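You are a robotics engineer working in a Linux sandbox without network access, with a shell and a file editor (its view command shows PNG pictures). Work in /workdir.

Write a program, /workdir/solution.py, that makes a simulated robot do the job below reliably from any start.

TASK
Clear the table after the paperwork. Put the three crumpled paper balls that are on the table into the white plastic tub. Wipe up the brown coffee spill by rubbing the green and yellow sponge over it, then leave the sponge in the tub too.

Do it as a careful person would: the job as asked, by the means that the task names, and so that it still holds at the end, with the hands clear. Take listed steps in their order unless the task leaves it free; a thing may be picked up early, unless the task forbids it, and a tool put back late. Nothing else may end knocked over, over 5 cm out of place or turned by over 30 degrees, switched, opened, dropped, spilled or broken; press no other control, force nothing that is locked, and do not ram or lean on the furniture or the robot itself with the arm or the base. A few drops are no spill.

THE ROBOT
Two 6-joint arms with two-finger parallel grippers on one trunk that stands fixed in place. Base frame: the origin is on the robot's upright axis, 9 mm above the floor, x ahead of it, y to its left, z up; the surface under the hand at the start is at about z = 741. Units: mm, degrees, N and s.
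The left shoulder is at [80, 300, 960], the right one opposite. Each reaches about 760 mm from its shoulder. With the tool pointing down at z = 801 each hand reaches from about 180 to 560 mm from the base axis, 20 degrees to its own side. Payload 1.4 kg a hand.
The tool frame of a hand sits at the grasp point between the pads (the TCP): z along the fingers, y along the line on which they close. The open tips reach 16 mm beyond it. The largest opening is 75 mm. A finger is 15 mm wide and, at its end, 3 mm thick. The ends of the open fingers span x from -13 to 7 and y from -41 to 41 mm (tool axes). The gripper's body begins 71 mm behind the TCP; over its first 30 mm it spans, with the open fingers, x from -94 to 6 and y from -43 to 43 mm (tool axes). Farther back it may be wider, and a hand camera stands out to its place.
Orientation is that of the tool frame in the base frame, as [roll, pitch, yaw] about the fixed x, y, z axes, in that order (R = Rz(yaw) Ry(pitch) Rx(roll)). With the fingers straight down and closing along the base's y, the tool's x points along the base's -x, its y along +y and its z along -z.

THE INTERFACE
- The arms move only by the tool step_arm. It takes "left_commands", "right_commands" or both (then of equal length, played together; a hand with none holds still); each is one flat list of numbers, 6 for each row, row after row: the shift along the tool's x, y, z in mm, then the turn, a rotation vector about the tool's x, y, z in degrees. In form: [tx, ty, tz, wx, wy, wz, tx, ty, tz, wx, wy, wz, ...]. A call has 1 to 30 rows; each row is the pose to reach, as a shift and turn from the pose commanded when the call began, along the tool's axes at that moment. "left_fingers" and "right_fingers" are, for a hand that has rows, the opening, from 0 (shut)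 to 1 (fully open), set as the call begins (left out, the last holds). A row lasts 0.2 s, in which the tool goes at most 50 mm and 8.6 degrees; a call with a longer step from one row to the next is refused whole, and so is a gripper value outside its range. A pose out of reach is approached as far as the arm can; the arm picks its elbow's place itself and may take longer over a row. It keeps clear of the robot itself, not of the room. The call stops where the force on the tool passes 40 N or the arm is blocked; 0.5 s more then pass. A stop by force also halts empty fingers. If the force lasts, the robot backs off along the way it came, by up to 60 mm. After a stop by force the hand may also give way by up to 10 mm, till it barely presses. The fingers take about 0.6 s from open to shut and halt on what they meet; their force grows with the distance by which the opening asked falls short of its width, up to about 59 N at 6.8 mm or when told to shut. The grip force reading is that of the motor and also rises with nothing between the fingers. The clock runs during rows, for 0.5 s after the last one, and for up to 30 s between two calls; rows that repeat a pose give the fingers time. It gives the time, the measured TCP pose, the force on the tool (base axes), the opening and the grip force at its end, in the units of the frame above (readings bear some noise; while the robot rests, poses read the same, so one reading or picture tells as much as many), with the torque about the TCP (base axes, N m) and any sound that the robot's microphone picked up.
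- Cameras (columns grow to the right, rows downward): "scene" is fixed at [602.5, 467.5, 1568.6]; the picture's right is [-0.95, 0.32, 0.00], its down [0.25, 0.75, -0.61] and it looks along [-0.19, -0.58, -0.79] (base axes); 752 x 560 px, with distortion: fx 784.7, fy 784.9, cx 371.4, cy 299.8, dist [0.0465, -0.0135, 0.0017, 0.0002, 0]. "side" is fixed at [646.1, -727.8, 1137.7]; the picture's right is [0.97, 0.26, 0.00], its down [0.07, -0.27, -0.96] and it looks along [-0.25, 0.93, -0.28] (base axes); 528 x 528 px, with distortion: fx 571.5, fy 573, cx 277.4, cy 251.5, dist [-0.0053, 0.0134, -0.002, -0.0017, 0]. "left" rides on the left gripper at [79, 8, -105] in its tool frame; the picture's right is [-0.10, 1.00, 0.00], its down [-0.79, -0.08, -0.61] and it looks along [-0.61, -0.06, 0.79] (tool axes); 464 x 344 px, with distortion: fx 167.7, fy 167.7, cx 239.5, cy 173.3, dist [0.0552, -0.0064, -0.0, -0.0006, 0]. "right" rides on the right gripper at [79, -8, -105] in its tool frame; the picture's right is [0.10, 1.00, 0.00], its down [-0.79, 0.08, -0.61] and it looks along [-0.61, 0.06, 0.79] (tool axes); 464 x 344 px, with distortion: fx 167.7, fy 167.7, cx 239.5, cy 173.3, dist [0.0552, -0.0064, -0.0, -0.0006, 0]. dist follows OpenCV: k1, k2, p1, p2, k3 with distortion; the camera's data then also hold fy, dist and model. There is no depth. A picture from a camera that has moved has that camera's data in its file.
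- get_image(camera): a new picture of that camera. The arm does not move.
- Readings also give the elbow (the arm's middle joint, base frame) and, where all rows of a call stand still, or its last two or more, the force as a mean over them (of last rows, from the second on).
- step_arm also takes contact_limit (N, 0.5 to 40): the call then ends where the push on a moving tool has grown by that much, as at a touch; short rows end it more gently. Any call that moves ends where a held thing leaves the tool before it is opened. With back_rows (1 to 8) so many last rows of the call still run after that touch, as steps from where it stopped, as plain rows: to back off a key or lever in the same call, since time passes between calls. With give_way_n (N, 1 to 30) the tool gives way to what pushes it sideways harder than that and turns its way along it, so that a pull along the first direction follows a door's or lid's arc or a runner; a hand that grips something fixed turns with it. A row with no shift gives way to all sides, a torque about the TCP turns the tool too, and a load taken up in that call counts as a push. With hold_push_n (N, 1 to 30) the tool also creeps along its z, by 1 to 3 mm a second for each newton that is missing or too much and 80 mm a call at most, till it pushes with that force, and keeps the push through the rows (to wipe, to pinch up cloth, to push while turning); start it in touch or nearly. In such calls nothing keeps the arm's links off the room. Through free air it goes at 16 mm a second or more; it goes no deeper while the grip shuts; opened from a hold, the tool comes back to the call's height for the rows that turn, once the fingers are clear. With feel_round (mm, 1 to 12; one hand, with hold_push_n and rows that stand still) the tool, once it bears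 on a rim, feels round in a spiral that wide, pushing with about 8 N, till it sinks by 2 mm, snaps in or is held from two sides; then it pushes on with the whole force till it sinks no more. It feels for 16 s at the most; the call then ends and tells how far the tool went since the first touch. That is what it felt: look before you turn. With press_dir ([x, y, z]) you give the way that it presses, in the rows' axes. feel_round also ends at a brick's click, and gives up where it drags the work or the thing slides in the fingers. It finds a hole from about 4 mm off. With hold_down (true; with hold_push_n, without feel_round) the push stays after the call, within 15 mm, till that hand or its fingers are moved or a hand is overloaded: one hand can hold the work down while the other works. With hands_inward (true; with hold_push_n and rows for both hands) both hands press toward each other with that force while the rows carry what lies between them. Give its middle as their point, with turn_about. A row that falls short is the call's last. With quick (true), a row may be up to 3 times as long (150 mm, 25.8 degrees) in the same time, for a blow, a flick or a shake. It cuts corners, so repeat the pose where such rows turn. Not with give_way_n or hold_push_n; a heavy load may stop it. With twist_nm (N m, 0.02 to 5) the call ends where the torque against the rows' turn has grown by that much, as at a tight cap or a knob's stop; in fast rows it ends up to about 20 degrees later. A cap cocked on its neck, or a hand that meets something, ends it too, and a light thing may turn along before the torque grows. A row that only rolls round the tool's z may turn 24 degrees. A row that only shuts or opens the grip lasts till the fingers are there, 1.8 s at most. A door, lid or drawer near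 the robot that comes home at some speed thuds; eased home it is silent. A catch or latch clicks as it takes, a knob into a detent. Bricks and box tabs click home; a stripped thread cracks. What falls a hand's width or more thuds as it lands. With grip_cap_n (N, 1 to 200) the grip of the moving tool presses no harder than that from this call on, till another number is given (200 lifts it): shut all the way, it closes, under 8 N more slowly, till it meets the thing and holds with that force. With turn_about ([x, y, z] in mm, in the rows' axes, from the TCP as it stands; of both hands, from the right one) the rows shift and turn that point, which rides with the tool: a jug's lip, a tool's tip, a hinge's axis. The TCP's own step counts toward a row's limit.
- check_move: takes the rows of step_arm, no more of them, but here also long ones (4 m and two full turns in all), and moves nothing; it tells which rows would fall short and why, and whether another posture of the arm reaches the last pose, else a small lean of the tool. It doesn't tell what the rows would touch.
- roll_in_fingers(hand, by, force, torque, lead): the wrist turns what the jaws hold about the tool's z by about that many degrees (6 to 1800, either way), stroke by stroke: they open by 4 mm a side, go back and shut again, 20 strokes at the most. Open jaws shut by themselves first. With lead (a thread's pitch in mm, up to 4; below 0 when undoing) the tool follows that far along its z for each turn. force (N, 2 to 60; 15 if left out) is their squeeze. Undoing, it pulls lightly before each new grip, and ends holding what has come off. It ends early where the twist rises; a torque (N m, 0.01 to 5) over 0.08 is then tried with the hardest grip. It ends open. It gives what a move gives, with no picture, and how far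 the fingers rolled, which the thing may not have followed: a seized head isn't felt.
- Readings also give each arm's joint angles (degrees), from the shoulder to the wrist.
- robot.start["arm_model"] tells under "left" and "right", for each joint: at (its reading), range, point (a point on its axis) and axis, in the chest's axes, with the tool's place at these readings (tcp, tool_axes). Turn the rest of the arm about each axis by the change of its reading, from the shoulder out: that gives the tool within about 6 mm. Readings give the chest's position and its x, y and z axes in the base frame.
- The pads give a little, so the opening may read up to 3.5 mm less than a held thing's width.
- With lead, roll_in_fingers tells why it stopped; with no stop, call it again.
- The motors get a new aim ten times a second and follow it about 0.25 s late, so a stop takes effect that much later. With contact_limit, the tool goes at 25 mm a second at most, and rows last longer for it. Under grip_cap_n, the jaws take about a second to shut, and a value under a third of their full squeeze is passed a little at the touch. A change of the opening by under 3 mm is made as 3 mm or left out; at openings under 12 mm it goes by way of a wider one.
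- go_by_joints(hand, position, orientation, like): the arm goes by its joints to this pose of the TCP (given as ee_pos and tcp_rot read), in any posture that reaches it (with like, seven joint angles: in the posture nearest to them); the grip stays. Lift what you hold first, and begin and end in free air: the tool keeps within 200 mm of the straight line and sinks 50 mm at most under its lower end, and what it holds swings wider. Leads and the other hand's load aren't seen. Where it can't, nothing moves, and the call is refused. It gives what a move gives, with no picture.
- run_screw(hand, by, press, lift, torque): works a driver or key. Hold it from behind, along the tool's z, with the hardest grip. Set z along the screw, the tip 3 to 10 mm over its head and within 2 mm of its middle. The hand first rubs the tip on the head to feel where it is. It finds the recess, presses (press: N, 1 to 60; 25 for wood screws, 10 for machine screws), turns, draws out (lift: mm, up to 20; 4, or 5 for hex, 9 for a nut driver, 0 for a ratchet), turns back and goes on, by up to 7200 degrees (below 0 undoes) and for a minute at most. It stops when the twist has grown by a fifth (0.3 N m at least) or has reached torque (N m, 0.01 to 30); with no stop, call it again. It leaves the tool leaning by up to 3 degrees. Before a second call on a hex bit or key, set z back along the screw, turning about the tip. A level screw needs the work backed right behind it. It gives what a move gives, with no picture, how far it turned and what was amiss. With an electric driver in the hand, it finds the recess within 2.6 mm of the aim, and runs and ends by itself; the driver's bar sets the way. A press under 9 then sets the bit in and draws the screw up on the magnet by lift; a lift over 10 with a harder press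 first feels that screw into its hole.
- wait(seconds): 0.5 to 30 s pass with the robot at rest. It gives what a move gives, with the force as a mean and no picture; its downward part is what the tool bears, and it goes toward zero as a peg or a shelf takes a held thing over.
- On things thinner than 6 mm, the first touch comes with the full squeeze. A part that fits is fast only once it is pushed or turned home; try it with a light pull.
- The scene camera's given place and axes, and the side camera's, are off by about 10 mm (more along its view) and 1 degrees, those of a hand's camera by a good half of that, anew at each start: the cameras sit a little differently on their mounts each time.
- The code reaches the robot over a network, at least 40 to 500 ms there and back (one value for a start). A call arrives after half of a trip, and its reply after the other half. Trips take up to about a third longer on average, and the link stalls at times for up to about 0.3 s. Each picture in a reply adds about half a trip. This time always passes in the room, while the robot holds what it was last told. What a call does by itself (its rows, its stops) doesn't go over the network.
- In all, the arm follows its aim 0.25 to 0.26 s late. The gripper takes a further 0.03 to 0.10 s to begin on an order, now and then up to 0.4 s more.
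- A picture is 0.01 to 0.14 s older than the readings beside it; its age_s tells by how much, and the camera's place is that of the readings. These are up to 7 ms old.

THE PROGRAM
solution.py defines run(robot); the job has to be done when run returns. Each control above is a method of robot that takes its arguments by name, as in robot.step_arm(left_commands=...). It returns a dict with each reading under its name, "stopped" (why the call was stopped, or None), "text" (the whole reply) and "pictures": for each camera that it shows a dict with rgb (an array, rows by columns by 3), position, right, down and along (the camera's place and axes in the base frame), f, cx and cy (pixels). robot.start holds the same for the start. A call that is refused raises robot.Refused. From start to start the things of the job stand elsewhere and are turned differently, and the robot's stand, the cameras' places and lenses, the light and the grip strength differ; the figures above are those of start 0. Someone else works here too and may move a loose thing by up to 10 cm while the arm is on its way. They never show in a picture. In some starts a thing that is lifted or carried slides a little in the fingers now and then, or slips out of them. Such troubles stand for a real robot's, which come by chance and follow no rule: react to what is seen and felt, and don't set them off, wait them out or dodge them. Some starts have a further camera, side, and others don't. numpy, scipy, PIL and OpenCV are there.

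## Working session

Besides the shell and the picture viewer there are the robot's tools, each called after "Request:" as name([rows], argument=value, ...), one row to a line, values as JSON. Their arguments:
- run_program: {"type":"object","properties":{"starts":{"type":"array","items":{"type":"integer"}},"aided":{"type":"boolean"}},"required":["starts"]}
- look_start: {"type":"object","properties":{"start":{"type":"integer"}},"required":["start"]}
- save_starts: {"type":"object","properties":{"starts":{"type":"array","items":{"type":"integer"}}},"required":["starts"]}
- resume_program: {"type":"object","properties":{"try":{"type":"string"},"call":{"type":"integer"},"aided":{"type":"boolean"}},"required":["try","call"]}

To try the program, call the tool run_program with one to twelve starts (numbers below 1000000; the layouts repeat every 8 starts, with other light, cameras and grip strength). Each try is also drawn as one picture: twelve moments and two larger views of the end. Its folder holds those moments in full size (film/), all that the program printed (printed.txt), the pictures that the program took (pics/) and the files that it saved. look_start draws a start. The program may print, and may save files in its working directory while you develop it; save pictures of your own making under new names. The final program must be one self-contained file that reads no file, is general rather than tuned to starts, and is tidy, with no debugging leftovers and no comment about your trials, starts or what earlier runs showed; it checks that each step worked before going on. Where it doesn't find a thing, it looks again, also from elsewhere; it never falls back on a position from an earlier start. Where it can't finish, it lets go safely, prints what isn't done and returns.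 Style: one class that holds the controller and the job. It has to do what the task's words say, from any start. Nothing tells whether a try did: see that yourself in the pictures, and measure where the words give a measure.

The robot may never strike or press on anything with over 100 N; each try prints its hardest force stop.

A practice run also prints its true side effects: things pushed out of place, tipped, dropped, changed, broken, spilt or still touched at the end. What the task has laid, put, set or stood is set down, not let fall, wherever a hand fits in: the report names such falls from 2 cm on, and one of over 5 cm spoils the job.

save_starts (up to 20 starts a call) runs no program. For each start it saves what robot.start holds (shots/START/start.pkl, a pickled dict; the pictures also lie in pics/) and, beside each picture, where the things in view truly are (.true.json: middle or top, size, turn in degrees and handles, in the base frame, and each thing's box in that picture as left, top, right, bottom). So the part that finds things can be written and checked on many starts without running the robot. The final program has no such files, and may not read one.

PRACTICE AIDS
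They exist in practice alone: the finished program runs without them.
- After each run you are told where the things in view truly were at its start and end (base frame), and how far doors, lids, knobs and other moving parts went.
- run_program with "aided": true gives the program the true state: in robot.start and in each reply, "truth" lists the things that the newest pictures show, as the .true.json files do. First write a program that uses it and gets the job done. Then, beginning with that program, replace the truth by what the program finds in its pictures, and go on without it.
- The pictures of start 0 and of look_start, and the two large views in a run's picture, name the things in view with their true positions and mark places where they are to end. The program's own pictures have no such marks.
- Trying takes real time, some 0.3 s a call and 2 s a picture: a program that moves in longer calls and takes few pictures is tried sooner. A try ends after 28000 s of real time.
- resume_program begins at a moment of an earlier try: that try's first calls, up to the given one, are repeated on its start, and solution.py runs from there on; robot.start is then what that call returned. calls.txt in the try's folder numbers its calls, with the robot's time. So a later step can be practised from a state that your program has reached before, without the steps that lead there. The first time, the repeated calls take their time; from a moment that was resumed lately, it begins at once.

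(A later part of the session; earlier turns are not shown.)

```bash
cd /workdir && cat src/1head.py src/2arm.py src/3see.py
```

```text
"""Clears a desk: three paper balls go into the tub, the coffee is wiped up, and the sponge follows.

Lengths are in mm and angles in degrees. Poses are 4 x 4 matrices in the base frame. A "posture" is
[azimuth, shoulder, elbow, wrist pitch, wrist swing, wrist roll] of one arm.
"""
from collections import Counter
from types import SimpleNamespace

import cv2
import numpy as np
from scipy import ndimage, optimize
from scipy.spatial.transform import Rotation

HANDS = ("left", "right")
UP = np.array([0.0, 0.0, 1.0])
FINGERS_DOWN = np.diag([-1.0, 1.0, -1.0])

# The robot.
SHOULDER_OFFSET = 20.0
LINKS = np.array([264.0, 252.2, 74.0])
ELBOW_STRAIGHT = 13.74
WRIST_TO_TCP = np.array([44.0, 0.0, 166.3])
POSTURE_MIN = np.array([-110.0, -40.0, 22.0, -86.0, -60.0, -114.0])
POSTURE_MAX = np.array([110.0, 114.0, 168.0, 86.0, 60.0, 114.0])
LOOKOUT = np.array([0.0, 5.0, 75.0, 84.0, 0.0, 0.0])
FOLDED = np.array([0.0, -20.0, 115.0, 84.0, 0.0, 0.0])
SURVEY = np.array([[0, 0, 105, 45, 0, 0], [-25, 5, 75, 84, 0, 0], [15, 5, 75, 84, 0, 0], [0, 25, 65, 84, 0, 70],
                   [0, 30, 55, 80, 0, 0], [0, 25, 65, 84, 0, -70]], float)
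FULL_OPENING = 75.0
BASE_PLATE = np.array([[-60.0, -405.0, 835.0], [172.0, 405.0, 895.0]])
# Outline of an open finger as the hand's camera sees it, in tool axes.
FINGER_OUTLINE = np.array([(7, 62, -52), (7, 49.5, -22), (7, 43.5, 0), (7, 40.5, 15), (6, 37.5, 16),
                           (-6, 37.5, 16), (-21, 38, -3), (-38, 39, -26), (-50, 39.5, -33)])

# Edges of a finger (y from its pad) and of the rest of the hand (one half), in tool axes.
FINGER_EDGES = np.array([(7, 0, -60), (7, 0, 16), (7, 3, 16), (7, 6, 0), (7, 12, -22), (7, 26, -60), (-95, 10, -58),
                         (-95, 4, -50), (-60, 8, -39), (-38, 8, -26), (-21, 6, -3), (-6, 3, 16)], float)
BODY_EDGES = np.array([(-94, 0, -62), (-94, 44, -62), (-94, 44, -90), (8, 44, -90), (8, 0, -90), (8, 0, -62),
                       (8, 44, -62), (-24, 20, -100), (-24, 20, -190), (-16, 0, -190), (-16, 5, -106), (72, 8, -106),
                       (78, 23, -100), (100, 23, -116), (100, 0, -116), (88, 0, -136), (88, 23, -136)], float)
FAST, SLOW = 235.0, 90.0
HOVER, STANDOFF = 135.0, 60.0
WIPE_PUSH, WIPE_OVERRUN = 4.0, 28.0
# Costs of plans: what it is worth to set a thing down and take it anew, and what is not worth trying.
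REGRASP, HOPELESS = 9.0, 60.0

# The things.
DESK_HEIGHT_GUESS = 745.0
TUB_HALF, TUB_CORNER, TUB_HEIGHT, TUB_FLOOR = np.array([135.0, 85.0]), 42.0, 97.0, 4.0
BALL = SimpleNamespace(half=np.array([26.0, 26.0, 22.0]), corner=26.0, widths=(14.0, 60.0), squeeze=16.0, release=60.0)
SPONGE = SimpleNamespace(half=np.array([45.0, 30.0, 15.0]), corner=8.0, widths=(14.0, 66.0), squeeze=20.0, release=68.0)
BALL_COUNT = 3
# Log-odds of a paper ball from its roundness, squareness of edges, roughness, tint and brightness, and a constant.
BALL_TRAIT_WEIGHTS = np.array([15.2, -10.2, 3.0, -22.0, 2.7, 2.7])
WORK_AREA = np.array([[110.0, -850.0], [900.0, 850.0]])
CLUTTER_CELL, CLUTTER_HEIGHT = 4.0, 48.0


def turn(axis, degrees):
    """Rotation matrices about the axis "x", "y" or "z"."""
    angle = np.radians(degrees)
    k = "xyz".index(axis)
    i, j = (k + 1) % 3, (k + 2) % 3
    matrix = np.zeros(np.shape(angle) + (3, 3))
    matrix[..., k, k] = 1
    matrix[..., i, i] = matrix[..., j, j] = np.cos(angle)
    matrix[..., j, i] = np.sin(angle)
    matrix[..., i, j] = -np.sin(angle)
    return matrix


def frame(position, axes=np.eye(3)):
    pose = np.zeros(np.broadcast_shapes(np.shape(position)[:-1], axes.shape[:-2]) + (4, 4))
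    pose[..., :3, :3], pose[..., :3, 3], pose[..., 3, 3] = axes, position, 1
    return pose


def nudge(step):
    """The pose that a shift and a rotation vector stand for."""
    return frame(step[..., :3], Rotation.from_rotvec(step[..., 3:], degrees=True).as_matrix())


def step_between(a, b):
    """Shift and rotation vector from pose a to pose b, in the axes of a."""
    change = np.linalg.inv(a) @ b
    return np.concatenate([change[..., :3, 3], Rotation.from_matrix(change[..., :3, :3]).as_rotvec(degrees=True)], -1)


def shifted(pose, shift):
    return frame(pose[..., :3, 3] + shift, pose[..., :3, :3])


def carry(pose, points):
    """Points that are given in the axes of a pose, or of many poses."""
    return points @ np.swapaxes(pose[..., :3, :3], -1, -2) + pose[..., None, :3, 3]


def within(pose, points):
    """Points of the base frame in the axes of a pose."""
    return (points - pose[:3, 3]) @ pose[:3, :3]


def length(vectors):
    return np.linalg.norm(vectors, axis=-1)


def unit(vectors):
    return vectors / (length(vectors)[..., None] + 1e-9)


def blur(image, sigma):
    return cv2.GaussianBlur(np.asarray(image, np.float32), (0, 0), sigma)


def combinations(*ranges):
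    return np.stack(np.meshgrid(*ranges, indexing="ij"), -1).reshape(-1, len(ranges)).astype(float)


def around(point, reach):
    """The square area round a point."""
    return point[:2] + np.array([[-reach], [reach]])


def shortfall(value, wanted, scale):
    """A cost that grows as a value falls short of what is wanted."""
    return (np.maximum(wanted - value, 0) / scale) ** 2


def level_grid(low, high, z, cell):
    """Points of a level plane, indexed by x and then y."""
    x, y = np.meshgrid(np.arange(low[0], high[0], cell), np.arange(low[1], high[1], cell), indexing="ij")
    return np.stack([x, y, np.full(x.shape, z)], -1)


def outside_box(points, half, corner):
    """Signed distance from the outline of a rounded rectangle about the origin."""
    x, y = np.abs(points[..., 0]) - half[0] + corner, np.abs(points[..., 1]) - half[1] + corner
    return np.hypot(np.maximum(x, 0), np.maximum(y, 0)) + np.minimum(np.maximum(x, y), 0) - corner


def outside_block(beside, above):
    """Signed distance from an upright block, given those from its outline and from its top."""
    return np.hypot(np.maximum(beside, 0), np.maximum(above, 0)) + np.minimum(np.maximum(beside, above), 0)


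def trace(corners, spacing):
    """Evenly spaced points along a chain of corners, and the chain's direction at each."""
    run = np.r_[0, np.cumsum(length(np.diff(corners, axis=0)))]
    stops = np.arange(spacing / 2, run[-1] - 0.1, spacing)
    here, ahead = (np.stack([np.interp(at, run, c) for c in corners.T], -1) for at in (stops, stops + 0.1))
    return here, unit(ahead - here)


def box_outline(half, corner, spacing):
    """Points and directions round a level rounded rectangle, counter-clockwise."""
    spokes = turn("z", np.add.outer([0, 90, 180, 270], np.linspace(0.1, 89.9, 10)).ravel())[:, :, 0]
    corners = np.sign(spokes) * np.r_[half - corner, 0] + corner * spokes
    return trace(np.r_[corners, corners[:1]], spacing)


RIM, RIM_RUN = box_outline(TUB_HALF, TUB_CORNER, 8.0)


class DeskClearer:
    """Controls both arms, finds the things with the cameras and does the job."""

    def __init__(self, robot):
        self.robot = robot
        self.reading = robot.start
        pictures = robot.start["pictures"]
        self.fixed_cameras = [name for name in pictures if name not in HANDS]
        self.error = {name: np.zeros(6) for name in pictures}
        self.white = {name: np.array([-0.1, -0.03, 0.13]) for name in pictures}
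        self.shoulder = {hand: self.shoulder_of(robot.start, hand) for hand in HANDS}
        self.aim = {hand: self.read_pose(hand) for hand in HANDS}
        self.told_mount = {hand: np.linalg.inv(self.aim[hand]) @ self.told_pose(pictures[hand]) for hand in HANDS}
        self.mount = dict(self.told_mount)
        self.desk = DESK_HEIGHT_GUESS
        self.tub = self.clutter = self.held = None
        self.spill = np.empty((0, 3))
        self.searches, self.misses = 0, Counter()
        self.loose, self.stowed = [], []

    # ------------------------------------------------------------------ kinematics

    @staticmethod
    def shoulder_of(start, hand):
        """The point of the arm's upright first axis that is level with its second."""
        first, second = start["arm_model"][hand]["point"][:2]
        return np.array(start["chest position"]) + [first[0], first[1], second[2]]

    def wrist_of(self, hand, poses):
        """The wrist's place from the shoulder, the arm's azimuth, and the tool's pitch, swing and roll."""
        wrist = poses[..., :3, 3] - poses[..., :3, :3] @ WRIST_TO_TCP - self.shoulder[hand]
        azimuth = np.degrees(np.arctan2(wrist[..., 1], wrist[..., 0]))
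        m = turn("z", -azimuth) @ poses[..., :3, :3] @ FINGERS_DOWN
        angles = [np.arctan2(m[..., 0, 2], m[..., 2, 2]), -np.arcsin(np.clip(m[..., 1, 2], -1, 1)),
                  np.arctan2(m[..., 1, 0], m[..., 1, 1])]
        return wrist, azimuth, np.degrees(np.stack(angles, -1))

    @staticmethod
    def tool_axes(azimuth, pitch, swing, roll):
        return turn("z", azimuth) @ turn("y", pitch) @ turn("x", swing) @ turn("z", roll) @ FINGERS_DOWN

    def posture_of(self, hand, poses):
        """Inverse kinematics; a pose beyond reach gives a straight elbow, which is outside the limits."""
        wrist, azimuth, angles = self.wrist_of(hand, poses)
        pitch, swing, roll = np.moveaxis(angles, -1, 0)
        upper, fore, last = LINKS
        out = length(wrist[..., :2]) - SHOULDER_OFFSET + last * np.sin(np.radians(pitch))
        up = wrist[..., 2] + last * np.cos(np.radians(pitch))
        bend = np.arccos(np.clip((out ** 2 + up ** 2 - upper ** 2 - fore ** 2) / (2 * upper * fore), -1, 1))
        shoulder = np.degrees(np.arctan2(out, up) - np.arctan2(fore * np.sin(bend), upper + fore * np.cos(bend)))
        elbow = np.degrees(bend) + ELBOW_STRAIGHT
        return np.stack([azimuth, shoulder, elbow, 180 + pitch - shoulder - elbow, swing, roll], -1)

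    def link_ends(self, hand, postures):
        """Shoulder, elbow, end of the forearm and wrist."""
        slopes = np.radians(np.cumsum(postures[..., 1:4], -1) - [0, ELBOW_STRAIGHT, 0])
        links = LINKS[:, None] * np.stack([np.sin(slopes), 0 * slopes, np.cos(slopes)], -1)
        ends = np.cumsum(np.concatenate([0 * links[..., :1, :], links], -2), -2) + [SHOULDER_OFFSET, 0, 0]
        return carry(frame(self.shoulder[hand], turn("z", postures[..., 0])), ends)

    def pose_of(self, hand, postures):
        axes = self.tool_axes(postures[..., 0], postures[..., 1:4].sum(-1) - 180, postures[..., 4], postures[..., 5])
        return frame(self.link_ends(hand, postures)[..., 3, :] + axes @ WRIST_TO_TCP, axes)

    def corrected(self, hand, poses, error):
        """Poses with a shift and an error in the wrist's pitch, swing and roll added."""
        _, azimuth, angles = self.wrist_of(hand, poses)
        return frame(poses[..., :3, 3] + error[:3], self.tool_axes(azimuth, *np.moveaxis(angles + error[3:], -1, 0)))

    def posture_for(self, hand, poses):
        """The postures that truly bring the tool to these poses."""
        return self.posture_of(hand, self.corrected(hand, poses, -self.error[hand]))

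    def true_pose(self, hand, postures):
        return self.corrected(hand, self.pose_of(hand, postures), self.error[hand])

    def read_pose(self, hand):
        axes = Rotation.from_euler("xyz", self.reading[hand + "_tcp_rot"], degrees=True).as_matrix()
        return frame(self.reading[hand + "_ee_pos"], axes)

    def tool(self, hand):
        """Where the tool truly is now."""
        return self.corrected(hand, self.read_pose(hand), self.error[hand])

    def opening(self, hand):
        return self.reading[hand + "_grip_width"]

    def azimuth(self, hand, point):
        x, y = point[:2] - self.shoulder[hand][:2]
        return np.degrees(np.arctan2(y, x))

    def arm_solids(self, hand, posture, opening, own_camera):
        """Corners of convex solids that enclose an arm; for its own camera only the gripper, and tightly."""
        tool = self.true_pose(hand, posture)
        if own_camera:
            finger = np.array([(9, -2, 18), (9, 5, 18), (-8, -2, 18), (9, 29, -60), (9, -2, -60), (-66, -2, -60)])
            fingers = [(finger + [0, opening / 2, 0]) * [1, side, 1] for side in (-1, 1)]
            return [carry(tool, solid) for solid in fingers + [combinations([-95, 9], [-66, 66], [-50, -130])]]
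        parts = [combinations([-12, 15], [-52, 52], [24, -50]), combinations([-102, 15], [-72, 72], [-25, -90]),
                 combinations([-85, -5], [-40, 40], [-90, -200]), combinations([0, 110], [-28, 28], [-95, -140])]
        ends = self.link_ends(hand, posture)
        cube = combinations(*[[-1, 1]] * 3) @ turn("z", posture[0]).T
        links = [np.r_[ends[i] + size * cube, ends[i + 1] + size * cube] for i, size in enumerate((42, 58, 62))]
        return [carry(tool, part) for part in parts] + links

    # ------------------------------------------------------------------ cameras

    def look(self, *cameras):
        """New views from these cameras."""
        return [self.make_view(name, self.robot.get_image(camera=name)["pictures"][name]) for name in cameras]

    def make_view(self, name, picture):
        postures = {hand: self.posture_of(hand, self.read_pose(hand)) for hand in HANDS}
        openings = {hand: self.opening(hand) for hand in HANDS}
        view = SimpleNamespace(name=name, picture=picture, told=self.told_pose(picture), postures=postures,
                               openings=openings, log=np.log(blur(picture["rgb"], 0.7) + 6))
        self.place_view(view)
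        return view

    @staticmethod
    def told_pose(picture):
        axes = np.array([picture["right"], picture["down"], picture["along"]], float).T
        return frame(picture["position"], Rotation.from_matrix(axes).as_matrix())

    def camera_pose(self, view, error):
        """Where the camera truly is if its readings are off by this error."""
        if view.name not in HANDS:
            return view.told @ nudge(error)
        tool = view.told @ np.linalg.inv(self.told_mount[view.name])
        return self.corrected(view.name, tool, error) @ self.mount[view.name]

    def place_view(self, view):
        """Gives a view its calibrated pose and marks the pixels that the robot does not cover."""
        view.pose = self.camera_pose(view, self.error[view.name])
        solids = [combinations(*BASE_PLATE.T)]
        for hand in HANDS:
            solids += self.arm_solids(hand, view.postures[hand], view.openings[hand], hand == view.name)
        if self.held:
            box = combinations(*np.outer(self.held.kind.half + 4, [-1, 1]))
            solids.append(carry(self.tool(self.held.hand) @ self.held.grip, box))
        view.free = 1 - self.silhouette(view, solids)

    def silhouette(self, view, solids):
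        mask = np.zeros(view.log.shape[:2], np.float32)
        for corners in solids:
            points = np.linspace(corners[:, None], corners[None], 5).reshape(-1, 3)
            pixels = self.project(view, points)
            pixels = pixels[pixels[:, 0] > -9000]
            if len(pixels) > 2:
                cv2.fillConvexPoly(mask, cv2.convexHull(np.round(pixels).astype(np.int32)), 1)
        return mask

    @staticmethod
    def project(view, points, pose=None):
        """Pixels of points; those far outside the field of view get a large negative value."""
        picture = view.picture
        local = carry(np.linalg.inv(view.pose if pose is None else pose), points)
        depth = np.maximum(local[..., 2], 1e-3)
        x, y = local[..., 0] / depth, local[..., 1] / depth
        k1, k2, p1, p2, k3 = picture.get("dist", np.zeros(5))
        r2 = x * x + y * y
        radial = 1 + r2 * (k1 + r2 * (k2 + r2 * k3))
        u = picture["f"] * (x * radial + 2 * p1 * x * y + p2 * (r2 + 2 * x * x)) + picture["cx"]
        v = picture.get("fy", picture["f"]) * (y * radial + p1 * (r2 + 2 * y * y) + 2 * p2 * x * y) + picture["cy"]
        field = 1.5 * (np.hypot(*view.log.shape[:2]) / 2 / picture["f"]) ** 2 + 0.5
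        return np.where((r2 < field)[..., None], np.stack([u, v], -1), -1e4)

    @staticmethod
    def sample(image, pixels):
        return ndimage.map_coordinates(image, [pixels[..., 1], pixels[..., 0]], order=1)

    def open_desk(self, view):
        """Mask of the pixels that neither the robot nor the tub covers."""
        shell = np.r_[RIM[::4] * 1.03, RIM[::4] * [0.9, 0.84, 0] - TUB_HEIGHT * UP]
        return view.free * (1 - self.silhouette(view, [carry(self.tub, shell)]))

    def open_tub(self, view):
        """Mask of the pixels that show the inside of the tub."""
        return view.free * self.silhouette(view, [carry(self.tub, RIM[::2] * [0.93, 0.89, 1])])

    def overlay(self, views, images, grid):
        """The weighted mean of what the views show at points on the desk, and where any shows something."""
        total, weights = 0, 1e-9
        for view, image in zip(views, images):
            pixels = self.project(view, grid)
            weight = (self.sample(self.open_desk(view), pixels) > 0.99) * self.worth(view, grid)
            total, weights = total + weight * self.sample(image, pixels), weights + weight
        return (total / weights).astype(np.float32), weights > 1e-6

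    @staticmethod
    def worth(view, points):
        """How well a view places points on a level plane: pixels per mm, less for a slanting look."""
        ray = view.pose[:3, 3] - points
        return view.picture["f"] * np.maximum(ray[..., 2], 1) / length(ray) ** 2

    def find_edges(self, view, image, points, runs, pose, reach, least):
        """For each point of an outline, the steepest fall of the image from its left to its right."""
        pixels = self.project(view, points, pose)
        along = unit(self.project(view, points + runs, pose) - pixels)
        normals = np.stack([-along[:, 1], along[:, 0]], -1)
        line = pixels[:, None] + np.arange(-reach, reach + 0.1, 0.25)[:, None] * normals[:, None]
        fall = self.sample(image, line - normals[:, None]) - self.sample(image, line + normals[:, None])
        best = line[np.arange(len(line)), fall.argmax(1)]
        return SimpleNamespace(pixels=best, normals=normals, found=fall.max(1) > least, line=line)

    def edge_misses(self, view, edges, points, pose):
        misses = ((self.project(view, points, pose) - edges.pixels) * edges.normals).sum(-1)
        return np.clip(misses[edges.found], -60, 60)

    @staticmethod
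    def solve(misses, guess, spread):
        """Robust least squares for unknowns that are expected near zero, with this spread."""
        def residuals(x):
            miss = misses(x)
            return np.r_[x / spread, np.sign(miss) * np.sqrt(np.log1p(miss * miss))]
        return optimize.least_squares(residuals, guess, x_scale=spread, ftol=1e-5, max_nfev=40).x

    # ------------------------------------------------------------------ calibration

    def calibrate_mount(self, hand, views):
        """Places the camera on its hand by the outline of the open fingers, which all views share."""
        darkness = -np.mean([view.log[..., 0] for view in views], 0)
        chains = (trace(FINGER_OUTLINE, 3.0), trace(FINGER_OUTLINE[::-1] * [1, -1, 1], 3.0))
        points, runs = (np.concatenate(part) for part in zip(*chains))
        view, told = views[0], self.told_mount[hand]
        error = np.zeros(6)
        for reach in (20, 10, 5, 3):
            edges = self.find_edges(view, darkness, points, runs, told @ nudge(error), reach, 0.08)
            error = self.solve(lambda x: self.edge_misses(view, edges, points, told @ nudge(x)) / (0.4 * reach),
                               error, np.array([4, 4, 8, 0.3, 0.3, 0.3]))
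        if (np.abs(self.edge_misses(view, edges, points, told @ nudge(error))) < 1.5).sum() > 0.5 * len(points):
            self.mount[hand] = told @ nudge(error)

    def rim_edges(self, view, tub, pose, reach):
        edges = self.find_edges(view, np.exp(view.log[..., 2] / 2), carry(tub, RIM), RIM_RUN @ tub[:3, :3].T,
                                pose, reach, 0.7)
        edges.visible = self.sample(view.free, edges.line).min(1) > 0.99
        edges.found &= edges.visible
        return edges

    def lock_on_rim(self, view):
        """The rim's edges in a view whose pose is only roughly known, or None."""
        rim = carry(self.tub, RIM)
        outward = np.cross(RIM_RUN @ self.tub[:3, :3].T, UP)
        ray = self.tub[:3, 3] - view.pose[:3, 3]
        across = unit(np.cross(ray, UP))
        slide = np.arange(-66, 67, 6) / length(ray)
        turns = combinations(slide, slide, np.radians(np.arange(-9, 10, 3)))
        turns = Rotation.from_rotvec(turns @ [across, np.cross(unit(ray), across), unit(ray)]).as_matrix()
        poses = frame(view.pose[:3, 3], turns @ view.pose[:3, :3])
        inner, outer = (self.project(view, rim + side * outward, poses) for side in (-6, 8))
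        shown = np.minimum(self.sample(view.free, inner), self.sample(view.free, outer)) > 0.99
        contrast = self.sample(view.log[..., 2], inner) - self.sample(view.log[..., 2], outer)
        pose = poses[(np.clip(contrast, -0.3, 0.6) * shown).sum(1).argmax()]
        error = np.zeros(6)
        for reach in (8, 5, 3, 2):
            edges = self.rim_edges(view, self.tub, pose @ nudge(error), reach)
            error = self.solve(lambda x: self.edge_misses(view, edges, rim, pose @ nudge(x)) / (0.3 * reach),
                               error, np.array([15, 15, 20, 3, 3, 3.0]))
        fitting = (np.abs(self.edge_misses(view, edges, rim, pose @ nudge(error))) < 1.2).sum()
        return edges if fitting > max(0.4 * len(rim), 0.65 * edges.visible.sum()) else None

    def calibrate(self, views):
        """Finds the desk's height and the errors of all cameras and hands from the rim of the tub.

        Returns the names of the cameras whose views agree with the result.
        """
        names = sorted({view.name for view in views})
        spread = [[40, 40, 15, 5]] + [[3, 3, 3, 3, 2, 4] if n in HANDS else [8, 8, 16, 1, 1, 1] for n in names]
        spread = np.concatenate(spread).astype(float)
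        rough = self.tub

        def unpack(x):
            return shifted(rough @ frame(np.zeros(3), turn("z", x[3])), x[:3]), dict(zip(names, x[4:].reshape(-1, 6)))

        def misses(x):
            tub, errors = unpack(x)
            return [self.edge_misses(view, edges, carry(tub, RIM), self.camera_pose(view, errors[view.name]))
                    for view, edges in sightings]

        sightings = [(view, edges) for view in views if (edges := self.lock_on_rim(view))]
        if not sightings:
            return set()
        x = np.zeros(len(spread))
        for scale in (20.0, 4.0, 2.0, 2.0):
            x = self.solve(lambda x: np.concatenate(misses(x)) / scale, x, spread)
            self.tub, errors = unpack(x)
            self.error.update(errors)
            for view in views:
                self.place_view(view)
            if scale < 5:
                sightings = [(view, self.rim_edges(view, self.tub, view.pose, 4)) for view in views]
        self.desk = self.tub[2, 3] - TUB_HEIGHT
        agreeing = [view for view, miss in zip(views, misses(x)) if (np.abs(miss) < 1.5).sum() > 0.4 * len(RIM)]
        for name in {view.name for view in agreeing}:
            self.white[name] = np.mean([self.rim_colour(view) for view in agreeing if view.name == name], 0)
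        return {view.name for view in agreeing}

    def rim_colour(self, view):
        """Logarithmic colour cast of a view, taken from the white of the tub."""
        pixels = self.project(view, carry(self.tub, np.concatenate([RIM * size for size in (0.96, 0.8, 0.5)])))
        pixels = pixels[self.sample(view.free, pixels) > 0.99]
        colours = np.stack([self.sample(view.log[..., c], pixels) for c in range(3)], -1)
        colours = colours[colours.max(1) <= max(np.log(245), np.percentile(colours.max(1), 15))]
        return np.median(colours - colours.mean(1, keepdims=True), 0)

    # ------------------------------------------------------------------ finding things

    def colours(self, view):
        """Logarithmic red, green and blue without the camera's colour cast."""
        return np.moveaxis(view.log - self.white[view.name].astype(np.float32), -1, 0)

    def search_tub(self, views, area):
        """The likeliest pose of the tub's rim within an area, and how much of its outline shows there."""
        cell = 4.0
        grid = level_grid(area[0] - 160, area[1] + 160, self.desk + TUB_HEIGHT, cell)
        slopes, count = 0, 0
        for view in views:
            pixels = self.project(view, grid)
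            shown = ndimage.binary_erosion(self.sample(view.free, pixels) > 0.99, iterations=2)
            slope = np.stack(np.gradient(blur(self.sample(view.log[..., 2], pixels), 1.0)), -1)
            slopes = slopes + shown[..., None] * slope / np.hypot(length(slope), 0.1)[..., None]
            count = count + shown
        slopes = (slopes / np.maximum(count, 1)[..., None]).astype(np.float32)
        best = (-1.0, None)
        for yaw in range(0, 180, 3):
            axes = turn("z", yaw)
            kernel = np.zeros((81, 81, 2), np.float32)
            spots = np.round(RIM @ axes.T / cell).astype(int) + 40
            np.add.at(kernel, (spots[:, 0], spots[:, 1]), np.cross(UP, RIM_RUN @ axes.T)[:, :2] / len(RIM))
            score = cv2.matchTemplate(slopes, kernel, cv2.TM_CCORR)
            i, j = np.unravel_index(score.argmax(), score.shape)
            if score[i, j] > best[0]:
                best = (score[i, j], frame(grid[i + 40, j + 40], axes))
        return best

    def track_tub(self, views):
        """Updates the tub's pose from calibrated views; tells whether they show it well enough."""
        _, rough = self.search_tub(views, around(self.tub[:3, 3], 140.0))

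        def moved(x):
            return rough @ frame(x[:3], turn("z", x[3]))

        def misses(x):
            return np.concatenate([self.edge_misses(view, found, carry(moved(x), RIM), view.pose)
                                   for view, found in zip(views, edges)])

        x = np.zeros(4)
        for reach in (8, 4):
            edges = [self.rim_edges(view, moved(x), view.pose, reach) for view in views]
            x = self.solve(lambda x: misses(x) / 2, x, np.array([8, 8, 3, 3.0]))
        found, visible = np.any([e.found for e in edges], 0), np.any([e.visible for e in edges], 0)
        pinned = np.linalg.eigvalsh(RIM_RUN[found, :2].T @ RIM_RUN[found, :2])[0]
        if pinned < 7 or found.sum() < 0.7 * visible.sum() or np.median(np.abs(misses(x))) > 1.5:
            return False
        self.tub = moved(x * [1, 1, 0, 1])
        return True
```

```bash
cd /workdir && cat src/4find.py src/5plan.py
```

```text
    def facing_pixels(self, view, middles, offsets):
        """Pixels of points round each middle, given as offsets in the plane that faces the camera."""
        rays = unit(middles - view.pose[:3, 3])
        across = unit(np.cross(rays, UP))
        down = np.cross(rays, across) * (0.86 + 0.14 * np.abs(rays[:, 2:]))
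        return self.project(view, middles[:, None] + offsets @ np.stack([across, down], 1))

    def roundness(self, view, middles, pale, rough, mask):
        """How much of a ball's outline shows round each middle: paler or rougher within than without."""
        spokes = turn("z", np.arange(0, 360, 22.5))[:, :2, 0]
        rings = np.multiply.outer([6, 13, 19, 30, 36], spokes)
        pixels = self.facing_pixels(view, middles, rings.reshape(-1, 2)).reshape(-1, *rings.shape)
        pale, rough, mask = (np.moveaxis(self.sample(image, pixels), 1, 0) for image in (pale, rough, mask))
        shown = mask.min(0) > 0.99
        weights = shown / np.maximum(shown.sum(1, keepdims=True), 0.6 * len(spokes))
        contrast = np.maximum(((pale[:2].mean(0) - pale[3:].mean(0)) * weights).sum(1, keepdims=True), 0.8)
        paler = ((pale[1:3].min(0) + pale[2]) / 2 - pale[3:].max(0)) / (0.7 * contrast)
        rougher = (rough[1:3].min(0) - rough[3:].mean(0)) / 1.3
        return (np.clip(np.maximum(paler, rougher), -0.5, 1) * weights).sum(1)

    def ball_sightings(self, view, area):
        """Round things that a view shows on the desk, each with the log-odds of its being a paper ball."""
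        red, green, blue = self.colours(view)
        tint = np.hypot(blur(blue - red, 0.8), 1.5 * blur(green - (red + blue) / 2, 0.8))
        rough = np.log(blur(np.abs(blue - blur(blue, 1.5)), 1.0) + 0.005)
        mask = self.open_desk(view)
        grid = level_grid(*area, self.desk + BALL.half[2], 4.0)
        pixels = self.project(view, grid)
        tried = (self.sample(mask, pixels) > 0.99) & (self.sample(tint, pixels) < 0.35) & self.at_hand(grid)
        tried &= unit(view.pose[:3, 3] - grid)[..., 2] > 0.2
        if not tried.any():
            return []
        score = np.zeros(tried.shape)
        score[tried] = self.roundness(view, grid[tried], blue - 1.5 * np.clip(tint, 0.08, 0.5), rough, mask)
        score = blur(score, 0.7)
        offsets = combinations(*[np.arange(-33, 34, 1.5)] * 2)
        radius = length(offsets).reshape(45, 45)
        sightings = []
        for peak in zip(*np.nonzero((score == ndimage.maximum_filter(score, 17)) & (score > 0.3))):
            off_ray = length(np.cross(grid - grid[peak], unit(grid[peak] - view.pose[:3, 3])))
            weights = np.maximum(score - 0.75 * score[peak], 0) * (off_ray < 16)
            middle = np.tensordot(weights, grid) / weights.sum()
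            patch = self.facing_pixels(view, middle[None], offsets).reshape(45, 45, 2)
            shade = blur(self.sample(blue, patch), 0.6)
            slope = np.stack(np.gradient(shade), -1) @ [1, 1j]
            edges = slope[radius < 28]
            traits = [score[peak], np.abs((np.abs(edges) * np.exp(4j * np.angle(edges))).sum()) / np.abs(edges).sum(),
                      np.log(np.percentile(np.abs(slope[radius < 14]), 25) + 0.002),
                      np.percentile(self.sample(tint, patch[radius < 20]), 70),
                      min(shade[radius < 14].mean() - np.median(green), 0.6), 1]
            sightings.append(SimpleNamespace(view=view, middle=middle, odds=BALL_TRAIT_WEIGHTS @ traits, traits=traits))
        return sightings

    def at_hand(self, points):
        """Which points are not far beyond the reach of the arms."""
        return np.min([length(points[..., :2] - self.shoulder[hand][:2]) for hand in HANDS], 0) < 830

    def find_balls(self, views, area, least_odds=0.0):
        """The paper balls that lie on the desk within an area, the surest first."""
        sightings = [sighting for view in views for sighting in self.ball_sightings(view, area)]
        if not sightings:
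            return []
        middles = np.array([s.middle for s in sightings])
        sights = middles - [s.view.pose[:3, 3] for s in sightings]
        rays = unit(sights)
        votes = np.array([self.worth(s.view, s.middle) * np.clip(s.odds - least_odds, -4, 8) for s in sightings])
        pulls = (np.eye(3) - rays[:, None] * rays[..., None]) * (130 / length(sights))[:, None, None] ** 4
        balls, left = [], np.ones(len(sightings), bool)
        for seed in np.argsort(-votes):
            same = left & (length(np.cross(middles - middles[seed], rays)) < 30)
            if left[seed] and votes[same].sum() > 0:
                sure = same & (votes > 0)
                shift = np.linalg.solve(pulls[sure].sum(0) + np.diag(UP) / 9,
                                        np.einsum("nij,nj->i", pulls[sure], middles[sure] - middles[seed]))
                balls.append(SimpleNamespace(kind=BALL, pose=frame(middles[seed] + shift), votes=votes[same].sum()))
                left &= ~same
        return sorted(balls, key=lambda ball: -ball.votes)

    def find_sponge(self, views, area):
        """The sponge, from the outline of its green side, or None."""
        images = [np.clip(np.minimum(g - r + 0.05, g - b) / 0.2, 0, 1) for r, g, b in map(self.colours, views)]
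        grid = level_grid(area[0] - 80, area[1] + 80, self.desk + 2 * SPONGE.half[2] - 3, 3.0)
        colour, shown = self.overlay(views, images, grid)
        blobs = (blur(colour, 6) - blur(colour, 16)) * self.at_hand(grid)
        peaks = (blobs == ndimage.maximum_filter(blobs, 25)) & (blobs > 0.15)
        best = (0.55, None)
        for middle in grid[peaks]:
            near = shown & (length(grid - middle) < 110)
            points, evidence = grid[near], colour[near]

            def outside(x):
                return outside_box((points - middle - [x[0], x[1], 0]) @ turn("z", x[2]), SPONGE.half, SPONGE.corner)

            def misfit(x):
                return (evidence - 0.5) @ np.tanh(outside(x) / 3)

            x = min(combinations([-15, 0, 15], [-15, 0, 15], range(0, 180, 15)), key=misfit)
            x = optimize.minimize(misfit, x, method="BFGS", options={"gtol": 0.1}).x
            inner, outer = outside(x) < -3, np.abs(outside(x) - 16) < 8
            score = evidence[inner].sum() / max(inner.sum(), 300) - 2 * evidence[outer].sum() / max(outer.sum(), 1)
            if score > best[0]:
                pose = frame(np.r_[middle[:2] + x[:2], self.desk + SPONGE.half[2]], turn("z", x[2]))
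                best = (score, SimpleNamespace(kind=SPONGE, pose=pose, score=score))
        return best[1]

    def sponge_in_tub(self, view):
        """Whether a view shows the sponge's green or yellow inside the tub."""
        red, green, blue = self.colours(view)
        coloured = (green - (red + blue) / 2 > 0.15) * self.open_tub(view)
        grid = level_grid(*around(self.tub[:3, 3], 200), self.desk + 45, 3.0)
        return self.sample(coloured, self.project(view, grid)).sum() * 9 > 1500

    def balls_in_tub(self, view):
        """Middles of the balls in the tub, which is smooth where they are crumpled."""
        grid = level_grid(*around(self.tub[:3, 3], 150), self.desk + TUB_FLOOR + BALL.half[2], 2.0)
        pixels = self.project(view, grid)
        rough = self.sample(np.sqrt(np.abs(cv2.cornerMinEigenVal(view.log.mean(-1), 3))), pixels)
        inside = outside_box(within(self.tub, grid), TUB_HALF, TUB_CORNER)
        shown = (self.sample(self.open_tub(view), pixels) > 0.99) & (inside < -5)
        if not shown.any():
            return []
        crumpled = shown * np.clip(rough / (0.003 + 3 * np.median(rough[shown])) - 0.5, 0, 1)
        self.dbg = crumpled.copy()
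        middles = []
        for _ in range(BALL_COUNT):
            score = blur(crumpled, 7) * (inside < -30)
            if score.max() > 0.42:
                middles.append(grid[np.unravel_index((score - 0.6 * blur(crumpled, 14)).argmax(), score.shape)])
                crumpled[length(grid - middles[-1]) < 31] = 0
        return middles

    def coffee_colour(self, view):
        """How much each pixel has the colour of coffee, from 0 to 1."""
        red, green, blue = self.colours(view)
        return np.clip(np.minimum((red - green - 0.2) / 0.35, (green - blue - 0.15) / 0.3), 0, 1)

    def find_spill(self, views):
        """The points of the desk that the clearest coffee-coloured patch covers."""
        grid = level_grid(*WORK_AREA, self.desk, 3.0)
        colour, _ = self.overlay(views, map(self.coffee_colour, views), grid)
        blobs = (blur(colour, 5) - blur(colour, 20)) * self.at_hand(grid)
        peak = np.unravel_index(blobs.argmax(), blobs.shape)
        patches, _ = ndimage.label(blur(colour, 1) > 0.5 * blur(colour, 5)[peak])
        return grid[(patches == patches[peak]) & (patches > 0) & (blobs[peak] > 0.25)]

    def coffee_left(self, views):
        """The points at and near the spill that are still browner and darker than the wood round them."""
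        stains = []
        for view in views:
            red, green, _ = self.colours(view)
            size = int(45 * view.picture["f"] / length(view.pose[:3, 3] - self.spill.mean(0)))
            browner, darker = (image - blur(ndimage.grey_opening(blur(image, 2), size), 2)
                               for image in (blur(red - green, 0.8), -green))
            streak = np.clip(np.minimum((browner - 0.05) / 0.16, (darker - 0.05) / 0.25), 0, 1)
            stains.append(np.maximum(streak, self.coffee_colour(view)))
        grid = level_grid(*around(self.spill.mean(0), 150), self.desk, 3.0)
        stain, _ = self.overlay(views, stains, grid)
        self.dbg = stain
        return grid[(blur(stain, 0.7) > 0.4) & (length(grid[..., None, :] - self.spill[::3]).min(-1) < 25)]

    def map_clutter(self, views):
        """Maps the distance from whatever is neither bare wood nor a thing of the job."""
        grid = level_grid(*WORK_AREA, self.desk + 10, CLUTTER_CELL)
        images = [(blur(r - b, 1.5) > 0.17) * 1.0 for r, _, b in map(self.colours, views)]
        wood, _ = self.overlay(views, images, grid)
        known = (self.gap_to_things(grid) < 14) | (outside_box(within(self.tub, grid), TUB_HALF, TUB_CORNER) < 20)
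        clutter = ndimage.binary_opening((blur(wood, 1) < 0.4) & ~known)
        self.clutter = CLUTTER_CELL * (ndimage.distance_transform_edt(~clutter)
                                       - ndimage.distance_transform_edt(clutter))

    # ------------------------------------------------------------------ planning

    @staticmethod
    def hand_points(opening):
        """Points that cover the outside of a hand, in tool axes."""
        finger, body = (np.r_[edges, trace(edges, 16.0)[0]] for edges in (FINGER_EDGES, BODY_EDGES))
        half = np.r_[finger + [0, opening / 2, 0], body]
        return np.r_[half, half * [1, -1, 1]]

    @staticmethod
    def load_points(load):
        """Points that cover the lower outside of a held thing, in tool axes."""
        if load.kind is BALL:
            return load.grip[:3, 3] + BALL.half[2] * unit(combinations(*[[-1, 0, 1]] * 3))
        return carry(load.grip, box_outline(SPONGE.half[:2], SPONGE.corner, 12.0)[0] - SPONGE.half[2] * UP)

    def gap_to_furniture(self, points):
        """Distance from the walls of the tub and from the robot's own base plate."""
        local = within(self.tub, points)
        beside, above = outside_box(local, TUB_HALF, TUB_CORNER), local[..., 2]
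        wall = outside_block(np.maximum(beside, 0.14 * np.minimum(above, 0) - 8 - beside), above)
        middle, half = BASE_PLATE.mean(0), np.ptp(BASE_PLATE, axis=0) / 2
        return np.minimum(wall, outside_block(outside_box(points - middle, half, 0), points[..., 2] - BASE_PLATE[1, 2]))

    def gap_to_things(self, points, but=None):
        """Distance from the balls and the sponge; those in the tub may be nudged a little."""
        placed = [(thing.kind, thing.pose, 0) for thing in self.loose if thing is not but]
        placed += [(thing.kind, self.tub @ thing.pose, 10) for thing in self.stowed]
        gap = np.full(points.shape[:-1], 1e3)
        for kind, pose, play in placed:
            local = within(pose, points)
            beside = outside_box(local, kind.half, kind.corner)
            gap = np.minimum(gap, outside_block(beside + play, local[..., 2] - kind.half[2]))
        return gap

    def gap_to_clutter(self, points):
        cells = np.moveaxis((points[..., :2] - WORK_AREA[0]) / CLUTTER_CELL, -1, 0)
        beside = ndimage.map_coordinates(self.clutter, cells, order=0, mode="nearest")
        return outside_block(beside, points[..., 2] - self.desk - CLUTTER_HEIGHT)

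    def risk(self, points, but=None):
        """A cost for each set of points that grows as it nears anything."""
        furniture = self.gap_to_furniture(points).min(-1)
        return (shortfall(furniture, 24, 10) + shortfall(furniture, 8, 3)
                + shortfall(points[..., 2].min(-1) - self.desk, 7, 3)
                + shortfall(self.gap_to_things(points, but).min(-1), 12, 7)
                + shortfall(np.maximum(self.gap_to_clutter(points).min(-1), -8), 18, 9))

    @staticmethod
    def way_in(poses):
        """The poses through which the tool comes down to these: the last stretch is square to the closing line."""
        closing = poses[..., :3, 1]
        near = shifted(poses, STANDOFF * unit(UP - closing[..., 2:] * closing))
        return shifted(near, (HOVER - STANDOFF) * UP), near, poses

    def strain(self, hand, poses):
        """A cost for each pose that grows toward the limits of the arm, and is infinite beyond them."""
        postures = self.posture_for(hand, poses)
        room = np.minimum(postures - POSTURE_MIN, POSTURE_MAX - postures)
        cost = shortfall(room, [5, 5, 25, 8, 45, 90], [5, 5, 14, 6, 40, 90]).sum(-1)
        return np.where(room.min(-1) < 0, np.inf, cost)

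    def best_visit(self, hand, poses, costs, opening, but=None):
        """The pose to come down to that has the least cost, strain and risk."""
        costs = costs + np.max([self.strain(hand, stage) for stage in self.way_in(poses)[::2]], 0)
        points = self.hand_points(opening)
        order = np.argsort(costs)
        best = SimpleNamespace(hand=hand, pose=None, cost=np.inf)
        for batch in np.split(order, range(200, len(order), 200)):
            if costs[batch[0]] >= min(best.cost, HOPELESS):
                break
            _, near, goal = self.way_in(poses[batch])
            totals = costs[batch] + self.risk(np.concatenate([carry(near, points), carry(goal, points)], 1), but)
            if totals.min() < best.cost:
                best = SimpleNamespace(hand=hand, pose=goal[totals.argmin()], cost=totals.min())
        return best

    @staticmethod
    def attitudes(headings, tilts, leans):
        """Tool axes, and their costs, for fingers that tilt forward and a closing line that leans off the level."""
        heading, tilt, lean = combinations(headings, tilts, leans).T
        return turn("z", heading) @ turn("x", lean) @ turn("y", -tilt) @ FINGERS_DOWN, (tilt / 45) ** 2 + (lean / 22) ** 2

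    @staticmethod
    def as_load(hand, tool, thing):
        """A thing as it is held once the fingers have centred it and squared it between them."""
        grip = np.linalg.inv(tool) @ thing.pose
        pitch = np.degrees(np.arctan2(grip[0, 2], grip[2, 2]))
        return SimpleNamespace(kind=thing.kind, hand=hand, grip=frame(grip[:3, 3] * [1, 0, 1], turn("y", pitch)))

    def plan_grasp(self, hand, thing, purpose):
        """The best grasp of a thing, counting the cost of what it is to be held for."""
        middle = thing.pose[:3, 3]
        if thing.kind is BALL:
            headings = self.azimuth(hand, middle) + np.arange(-110, 111, 10)
            families = [self.attitudes(headings, range(-20, 73, 4), range(-32, 33, 8))]
            rise, short = combinations([3, 7, 11], [-4, 2, 8]).T[..., None]
            extra = ((rise - 3) / 5) ** 2 + ((short + 4) / 8) ** 2
        else:
            headings = np.degrees(np.arctan2(thing.pose[1, 0], thing.pose[0, 0])) + np.array([0, 180])
            families = [self.attitudes(headings, [tilt], range(-15, 16, 5)) for tilt in range(-40, 51, 10)]
            families = [(axes, costs + (axes[:, 2, 1] / 0.15) ** 2) for axes, costs in families]
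            rise, short = combinations([13, 16], [-14, -2, 10]).T[..., None]
            extra = ((rise - 13) / 3) ** 2 + ((short + 2) / 9) ** 2
        plans = []
        for axes, costs in families:
            rising = unit(UP - axes[:, 2:, 1] * axes[:, :, 1])
            ahead = axes[:, :, 2] if thing.kind is BALL else axes[:, :, 2] * [1, 1, 0]
            poses = frame(middle + rise[..., None] * rising - short[..., None] * ahead, axes).reshape(-1, 4, 4)
            plan = self.best_visit(hand, poses, (costs + extra).ravel(), FULL_OPENING, thing)
            plan.total = plan.cost
            if plan.cost < HOPELESS:
                plan.total += purpose(self.as_load(hand, plan.pose, thing))
            plans.append(plan)
        return min(plans, key=lambda plan: (plan.cost >= HOPELESS, plan.total))

    def plan_setting_down(self, load, spots, costs):
        """The best pose from which a held thing rests on one of these spots."""
        headings = self.azimuth(load.hand, spots.mean(0)) + np.arange(-105, 106, 15)
        axes, awkward = self.attitudes(headings, range(-40, 61, 5), [-20, 0, 20] if load.kind is BALL else [-8, 0, 8])
        if load.kind is SPONGE:
            slant = np.degrees(np.arccos(np.clip((axes @ load.grip[:3, 2])[:, 2], -1, 1)))
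            axes, awkward = axes[slant < 22], (slant[slant < 22] / 10) ** 2
        shape = (self.load_points(load) - load.grip[:3, 3]) @ np.swapaxes(axes, 1, 2)
        middles = spots[:, None] + (1 - shape[..., 2].min(1))[:, None] * UP
        points = middles[:, :, None] + shape if load.kind is SPONGE else middles[:, :1, None] + shape[0]
        crowding = (shortfall(self.gap_to_furniture(points).min(-1), 12, 7)
                    + shortfall(self.gap_to_things(points).min(-1), 8 if load.kind is BALL else 20, 8))
        poses = frame(middles - axes @ load.grip[:3, 3], axes).reshape(-1, 4, 4)
        return self.best_visit(load.hand, poses, (costs[:, None] + awkward + crowding).ravel(), load.kind.release)

    def plan_stowing(self, load):
        """Where to set a thing down in the tub; the balls are packed into the near end to leave room for the sponge."""
        spots = combinations(np.arange(-88, 89, 11), np.arange(-30, 31, 15), [TUB_FLOOR - TUB_HEIGHT])
        costs = np.zeros(len(spots))
        if load.kind is BALL:
            near_end = np.sign(within(self.tub, self.nearest_shoulder(self.tub[:3, 3]))[0])
            berth = [38 * near_end, 30] if self.stowed else [82 * near_end, 0]
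            costs = np.hypot(spots[:, 0] - berth[0], np.abs(spots[:, 1]) - berth[1]) / 9
        return self.plan_setting_down(load, carry(self.tub, spots), np.minimum(costs, 5) - 1)

    def nearest_shoulder(self, point):
        return min(self.shoulder.values(), key=lambda shoulder: length(shoulder - point))

    def plan_relay(self, load, target):
        """Where to set a thing down on the desk so that the hand nearest to a target can take it well."""
        taker = self.nearest_shoulder(target)
        spots = level_grid(*WORK_AREA, self.desk, 20.0).reshape(-1, 3)
        room = np.min([self.gap_to_clutter(spots), self.gap_to_things(spots),
                       outside_box(within(self.tub, spots), TUB_HALF, TUB_CORNER) - 20,
                       length(spots[:, None] - self.spill[::5]).min(1), spots[:, 0] - BASE_PLATE[1, 0] - 60], 0)
        costs = (shortfall(room, 80, 20) + shortfall(-length((spots - taker)[:, :2]), -420, 70)
                 + shortfall(-length((spots - self.shoulder[load.hand])[:, :2]), -400, 100))
        best = np.argsort(costs)[:40]
        return self.plan_setting_down(load, spots[best], costs[best])

    def plan_wiping(self, load, stain):
        """Poses that rub the flat of the held sponge to and fro over a stain, in overlapping lanes."""
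        points = np.r_[self.hand_points(SPONGE.half[1] * 2), self.load_points(load) + 8 * load.grip[:3, 2]]
        best = SimpleNamespace(cost=np.inf)
        for yaw in range(0, 360, 10):
            middle = frame(stain.mean(0) + SPONGE.half[2] * UP, turn("z", yaw))
            local = within(middle, stain)
            low, high = local.min(0) - [-10, WIPE_OVERRUN, 0], local.max(0) + [-10, WIPE_OVERRUN, 0]
            lanes = np.linspace(low[0], high[0], int(abs(high[0] - low[0]) / 35) + 2)
            corners = np.array([(x, y, 0) for x in lanes for y in (low[1], high[1], low[1])])
            poses = middle @ frame(corners) @ np.linalg.inv(load.grip)
            cost = (self.strain(load.hand, shifted(poses, -15 * UP)) + self.risk(carry(poses, points))).max()
            if cost < best.cost:
                best = SimpleNamespace(cost=cost, poses=poses)
        return best

    def viewpoint(self, hand, point):
        """The posture in which the hand points at a point from well above everything."""
        tilts = np.arange(-20, 60, 4)
        axes, costs = self.attitudes([self.azimuth(hand, point)], tilts, [0])
        poses = frame(np.r_[point[:2], self.desk] + 185 * axes[:, :, 2] / axes[:, 2:, 2], axes)
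        return self.posture_for(hand, poses[(costs + self.strain(hand, poses)).argmin()])

    def stowing_cost(self, load):
        return min(self.plan_stowing(load).cost, REGRASP)

    def wiping_cost(self, load):
        return min(self.plan_wiping(load, self.spill).cost, REGRASP) + 0.3 * self.stowing_cost(load)
```

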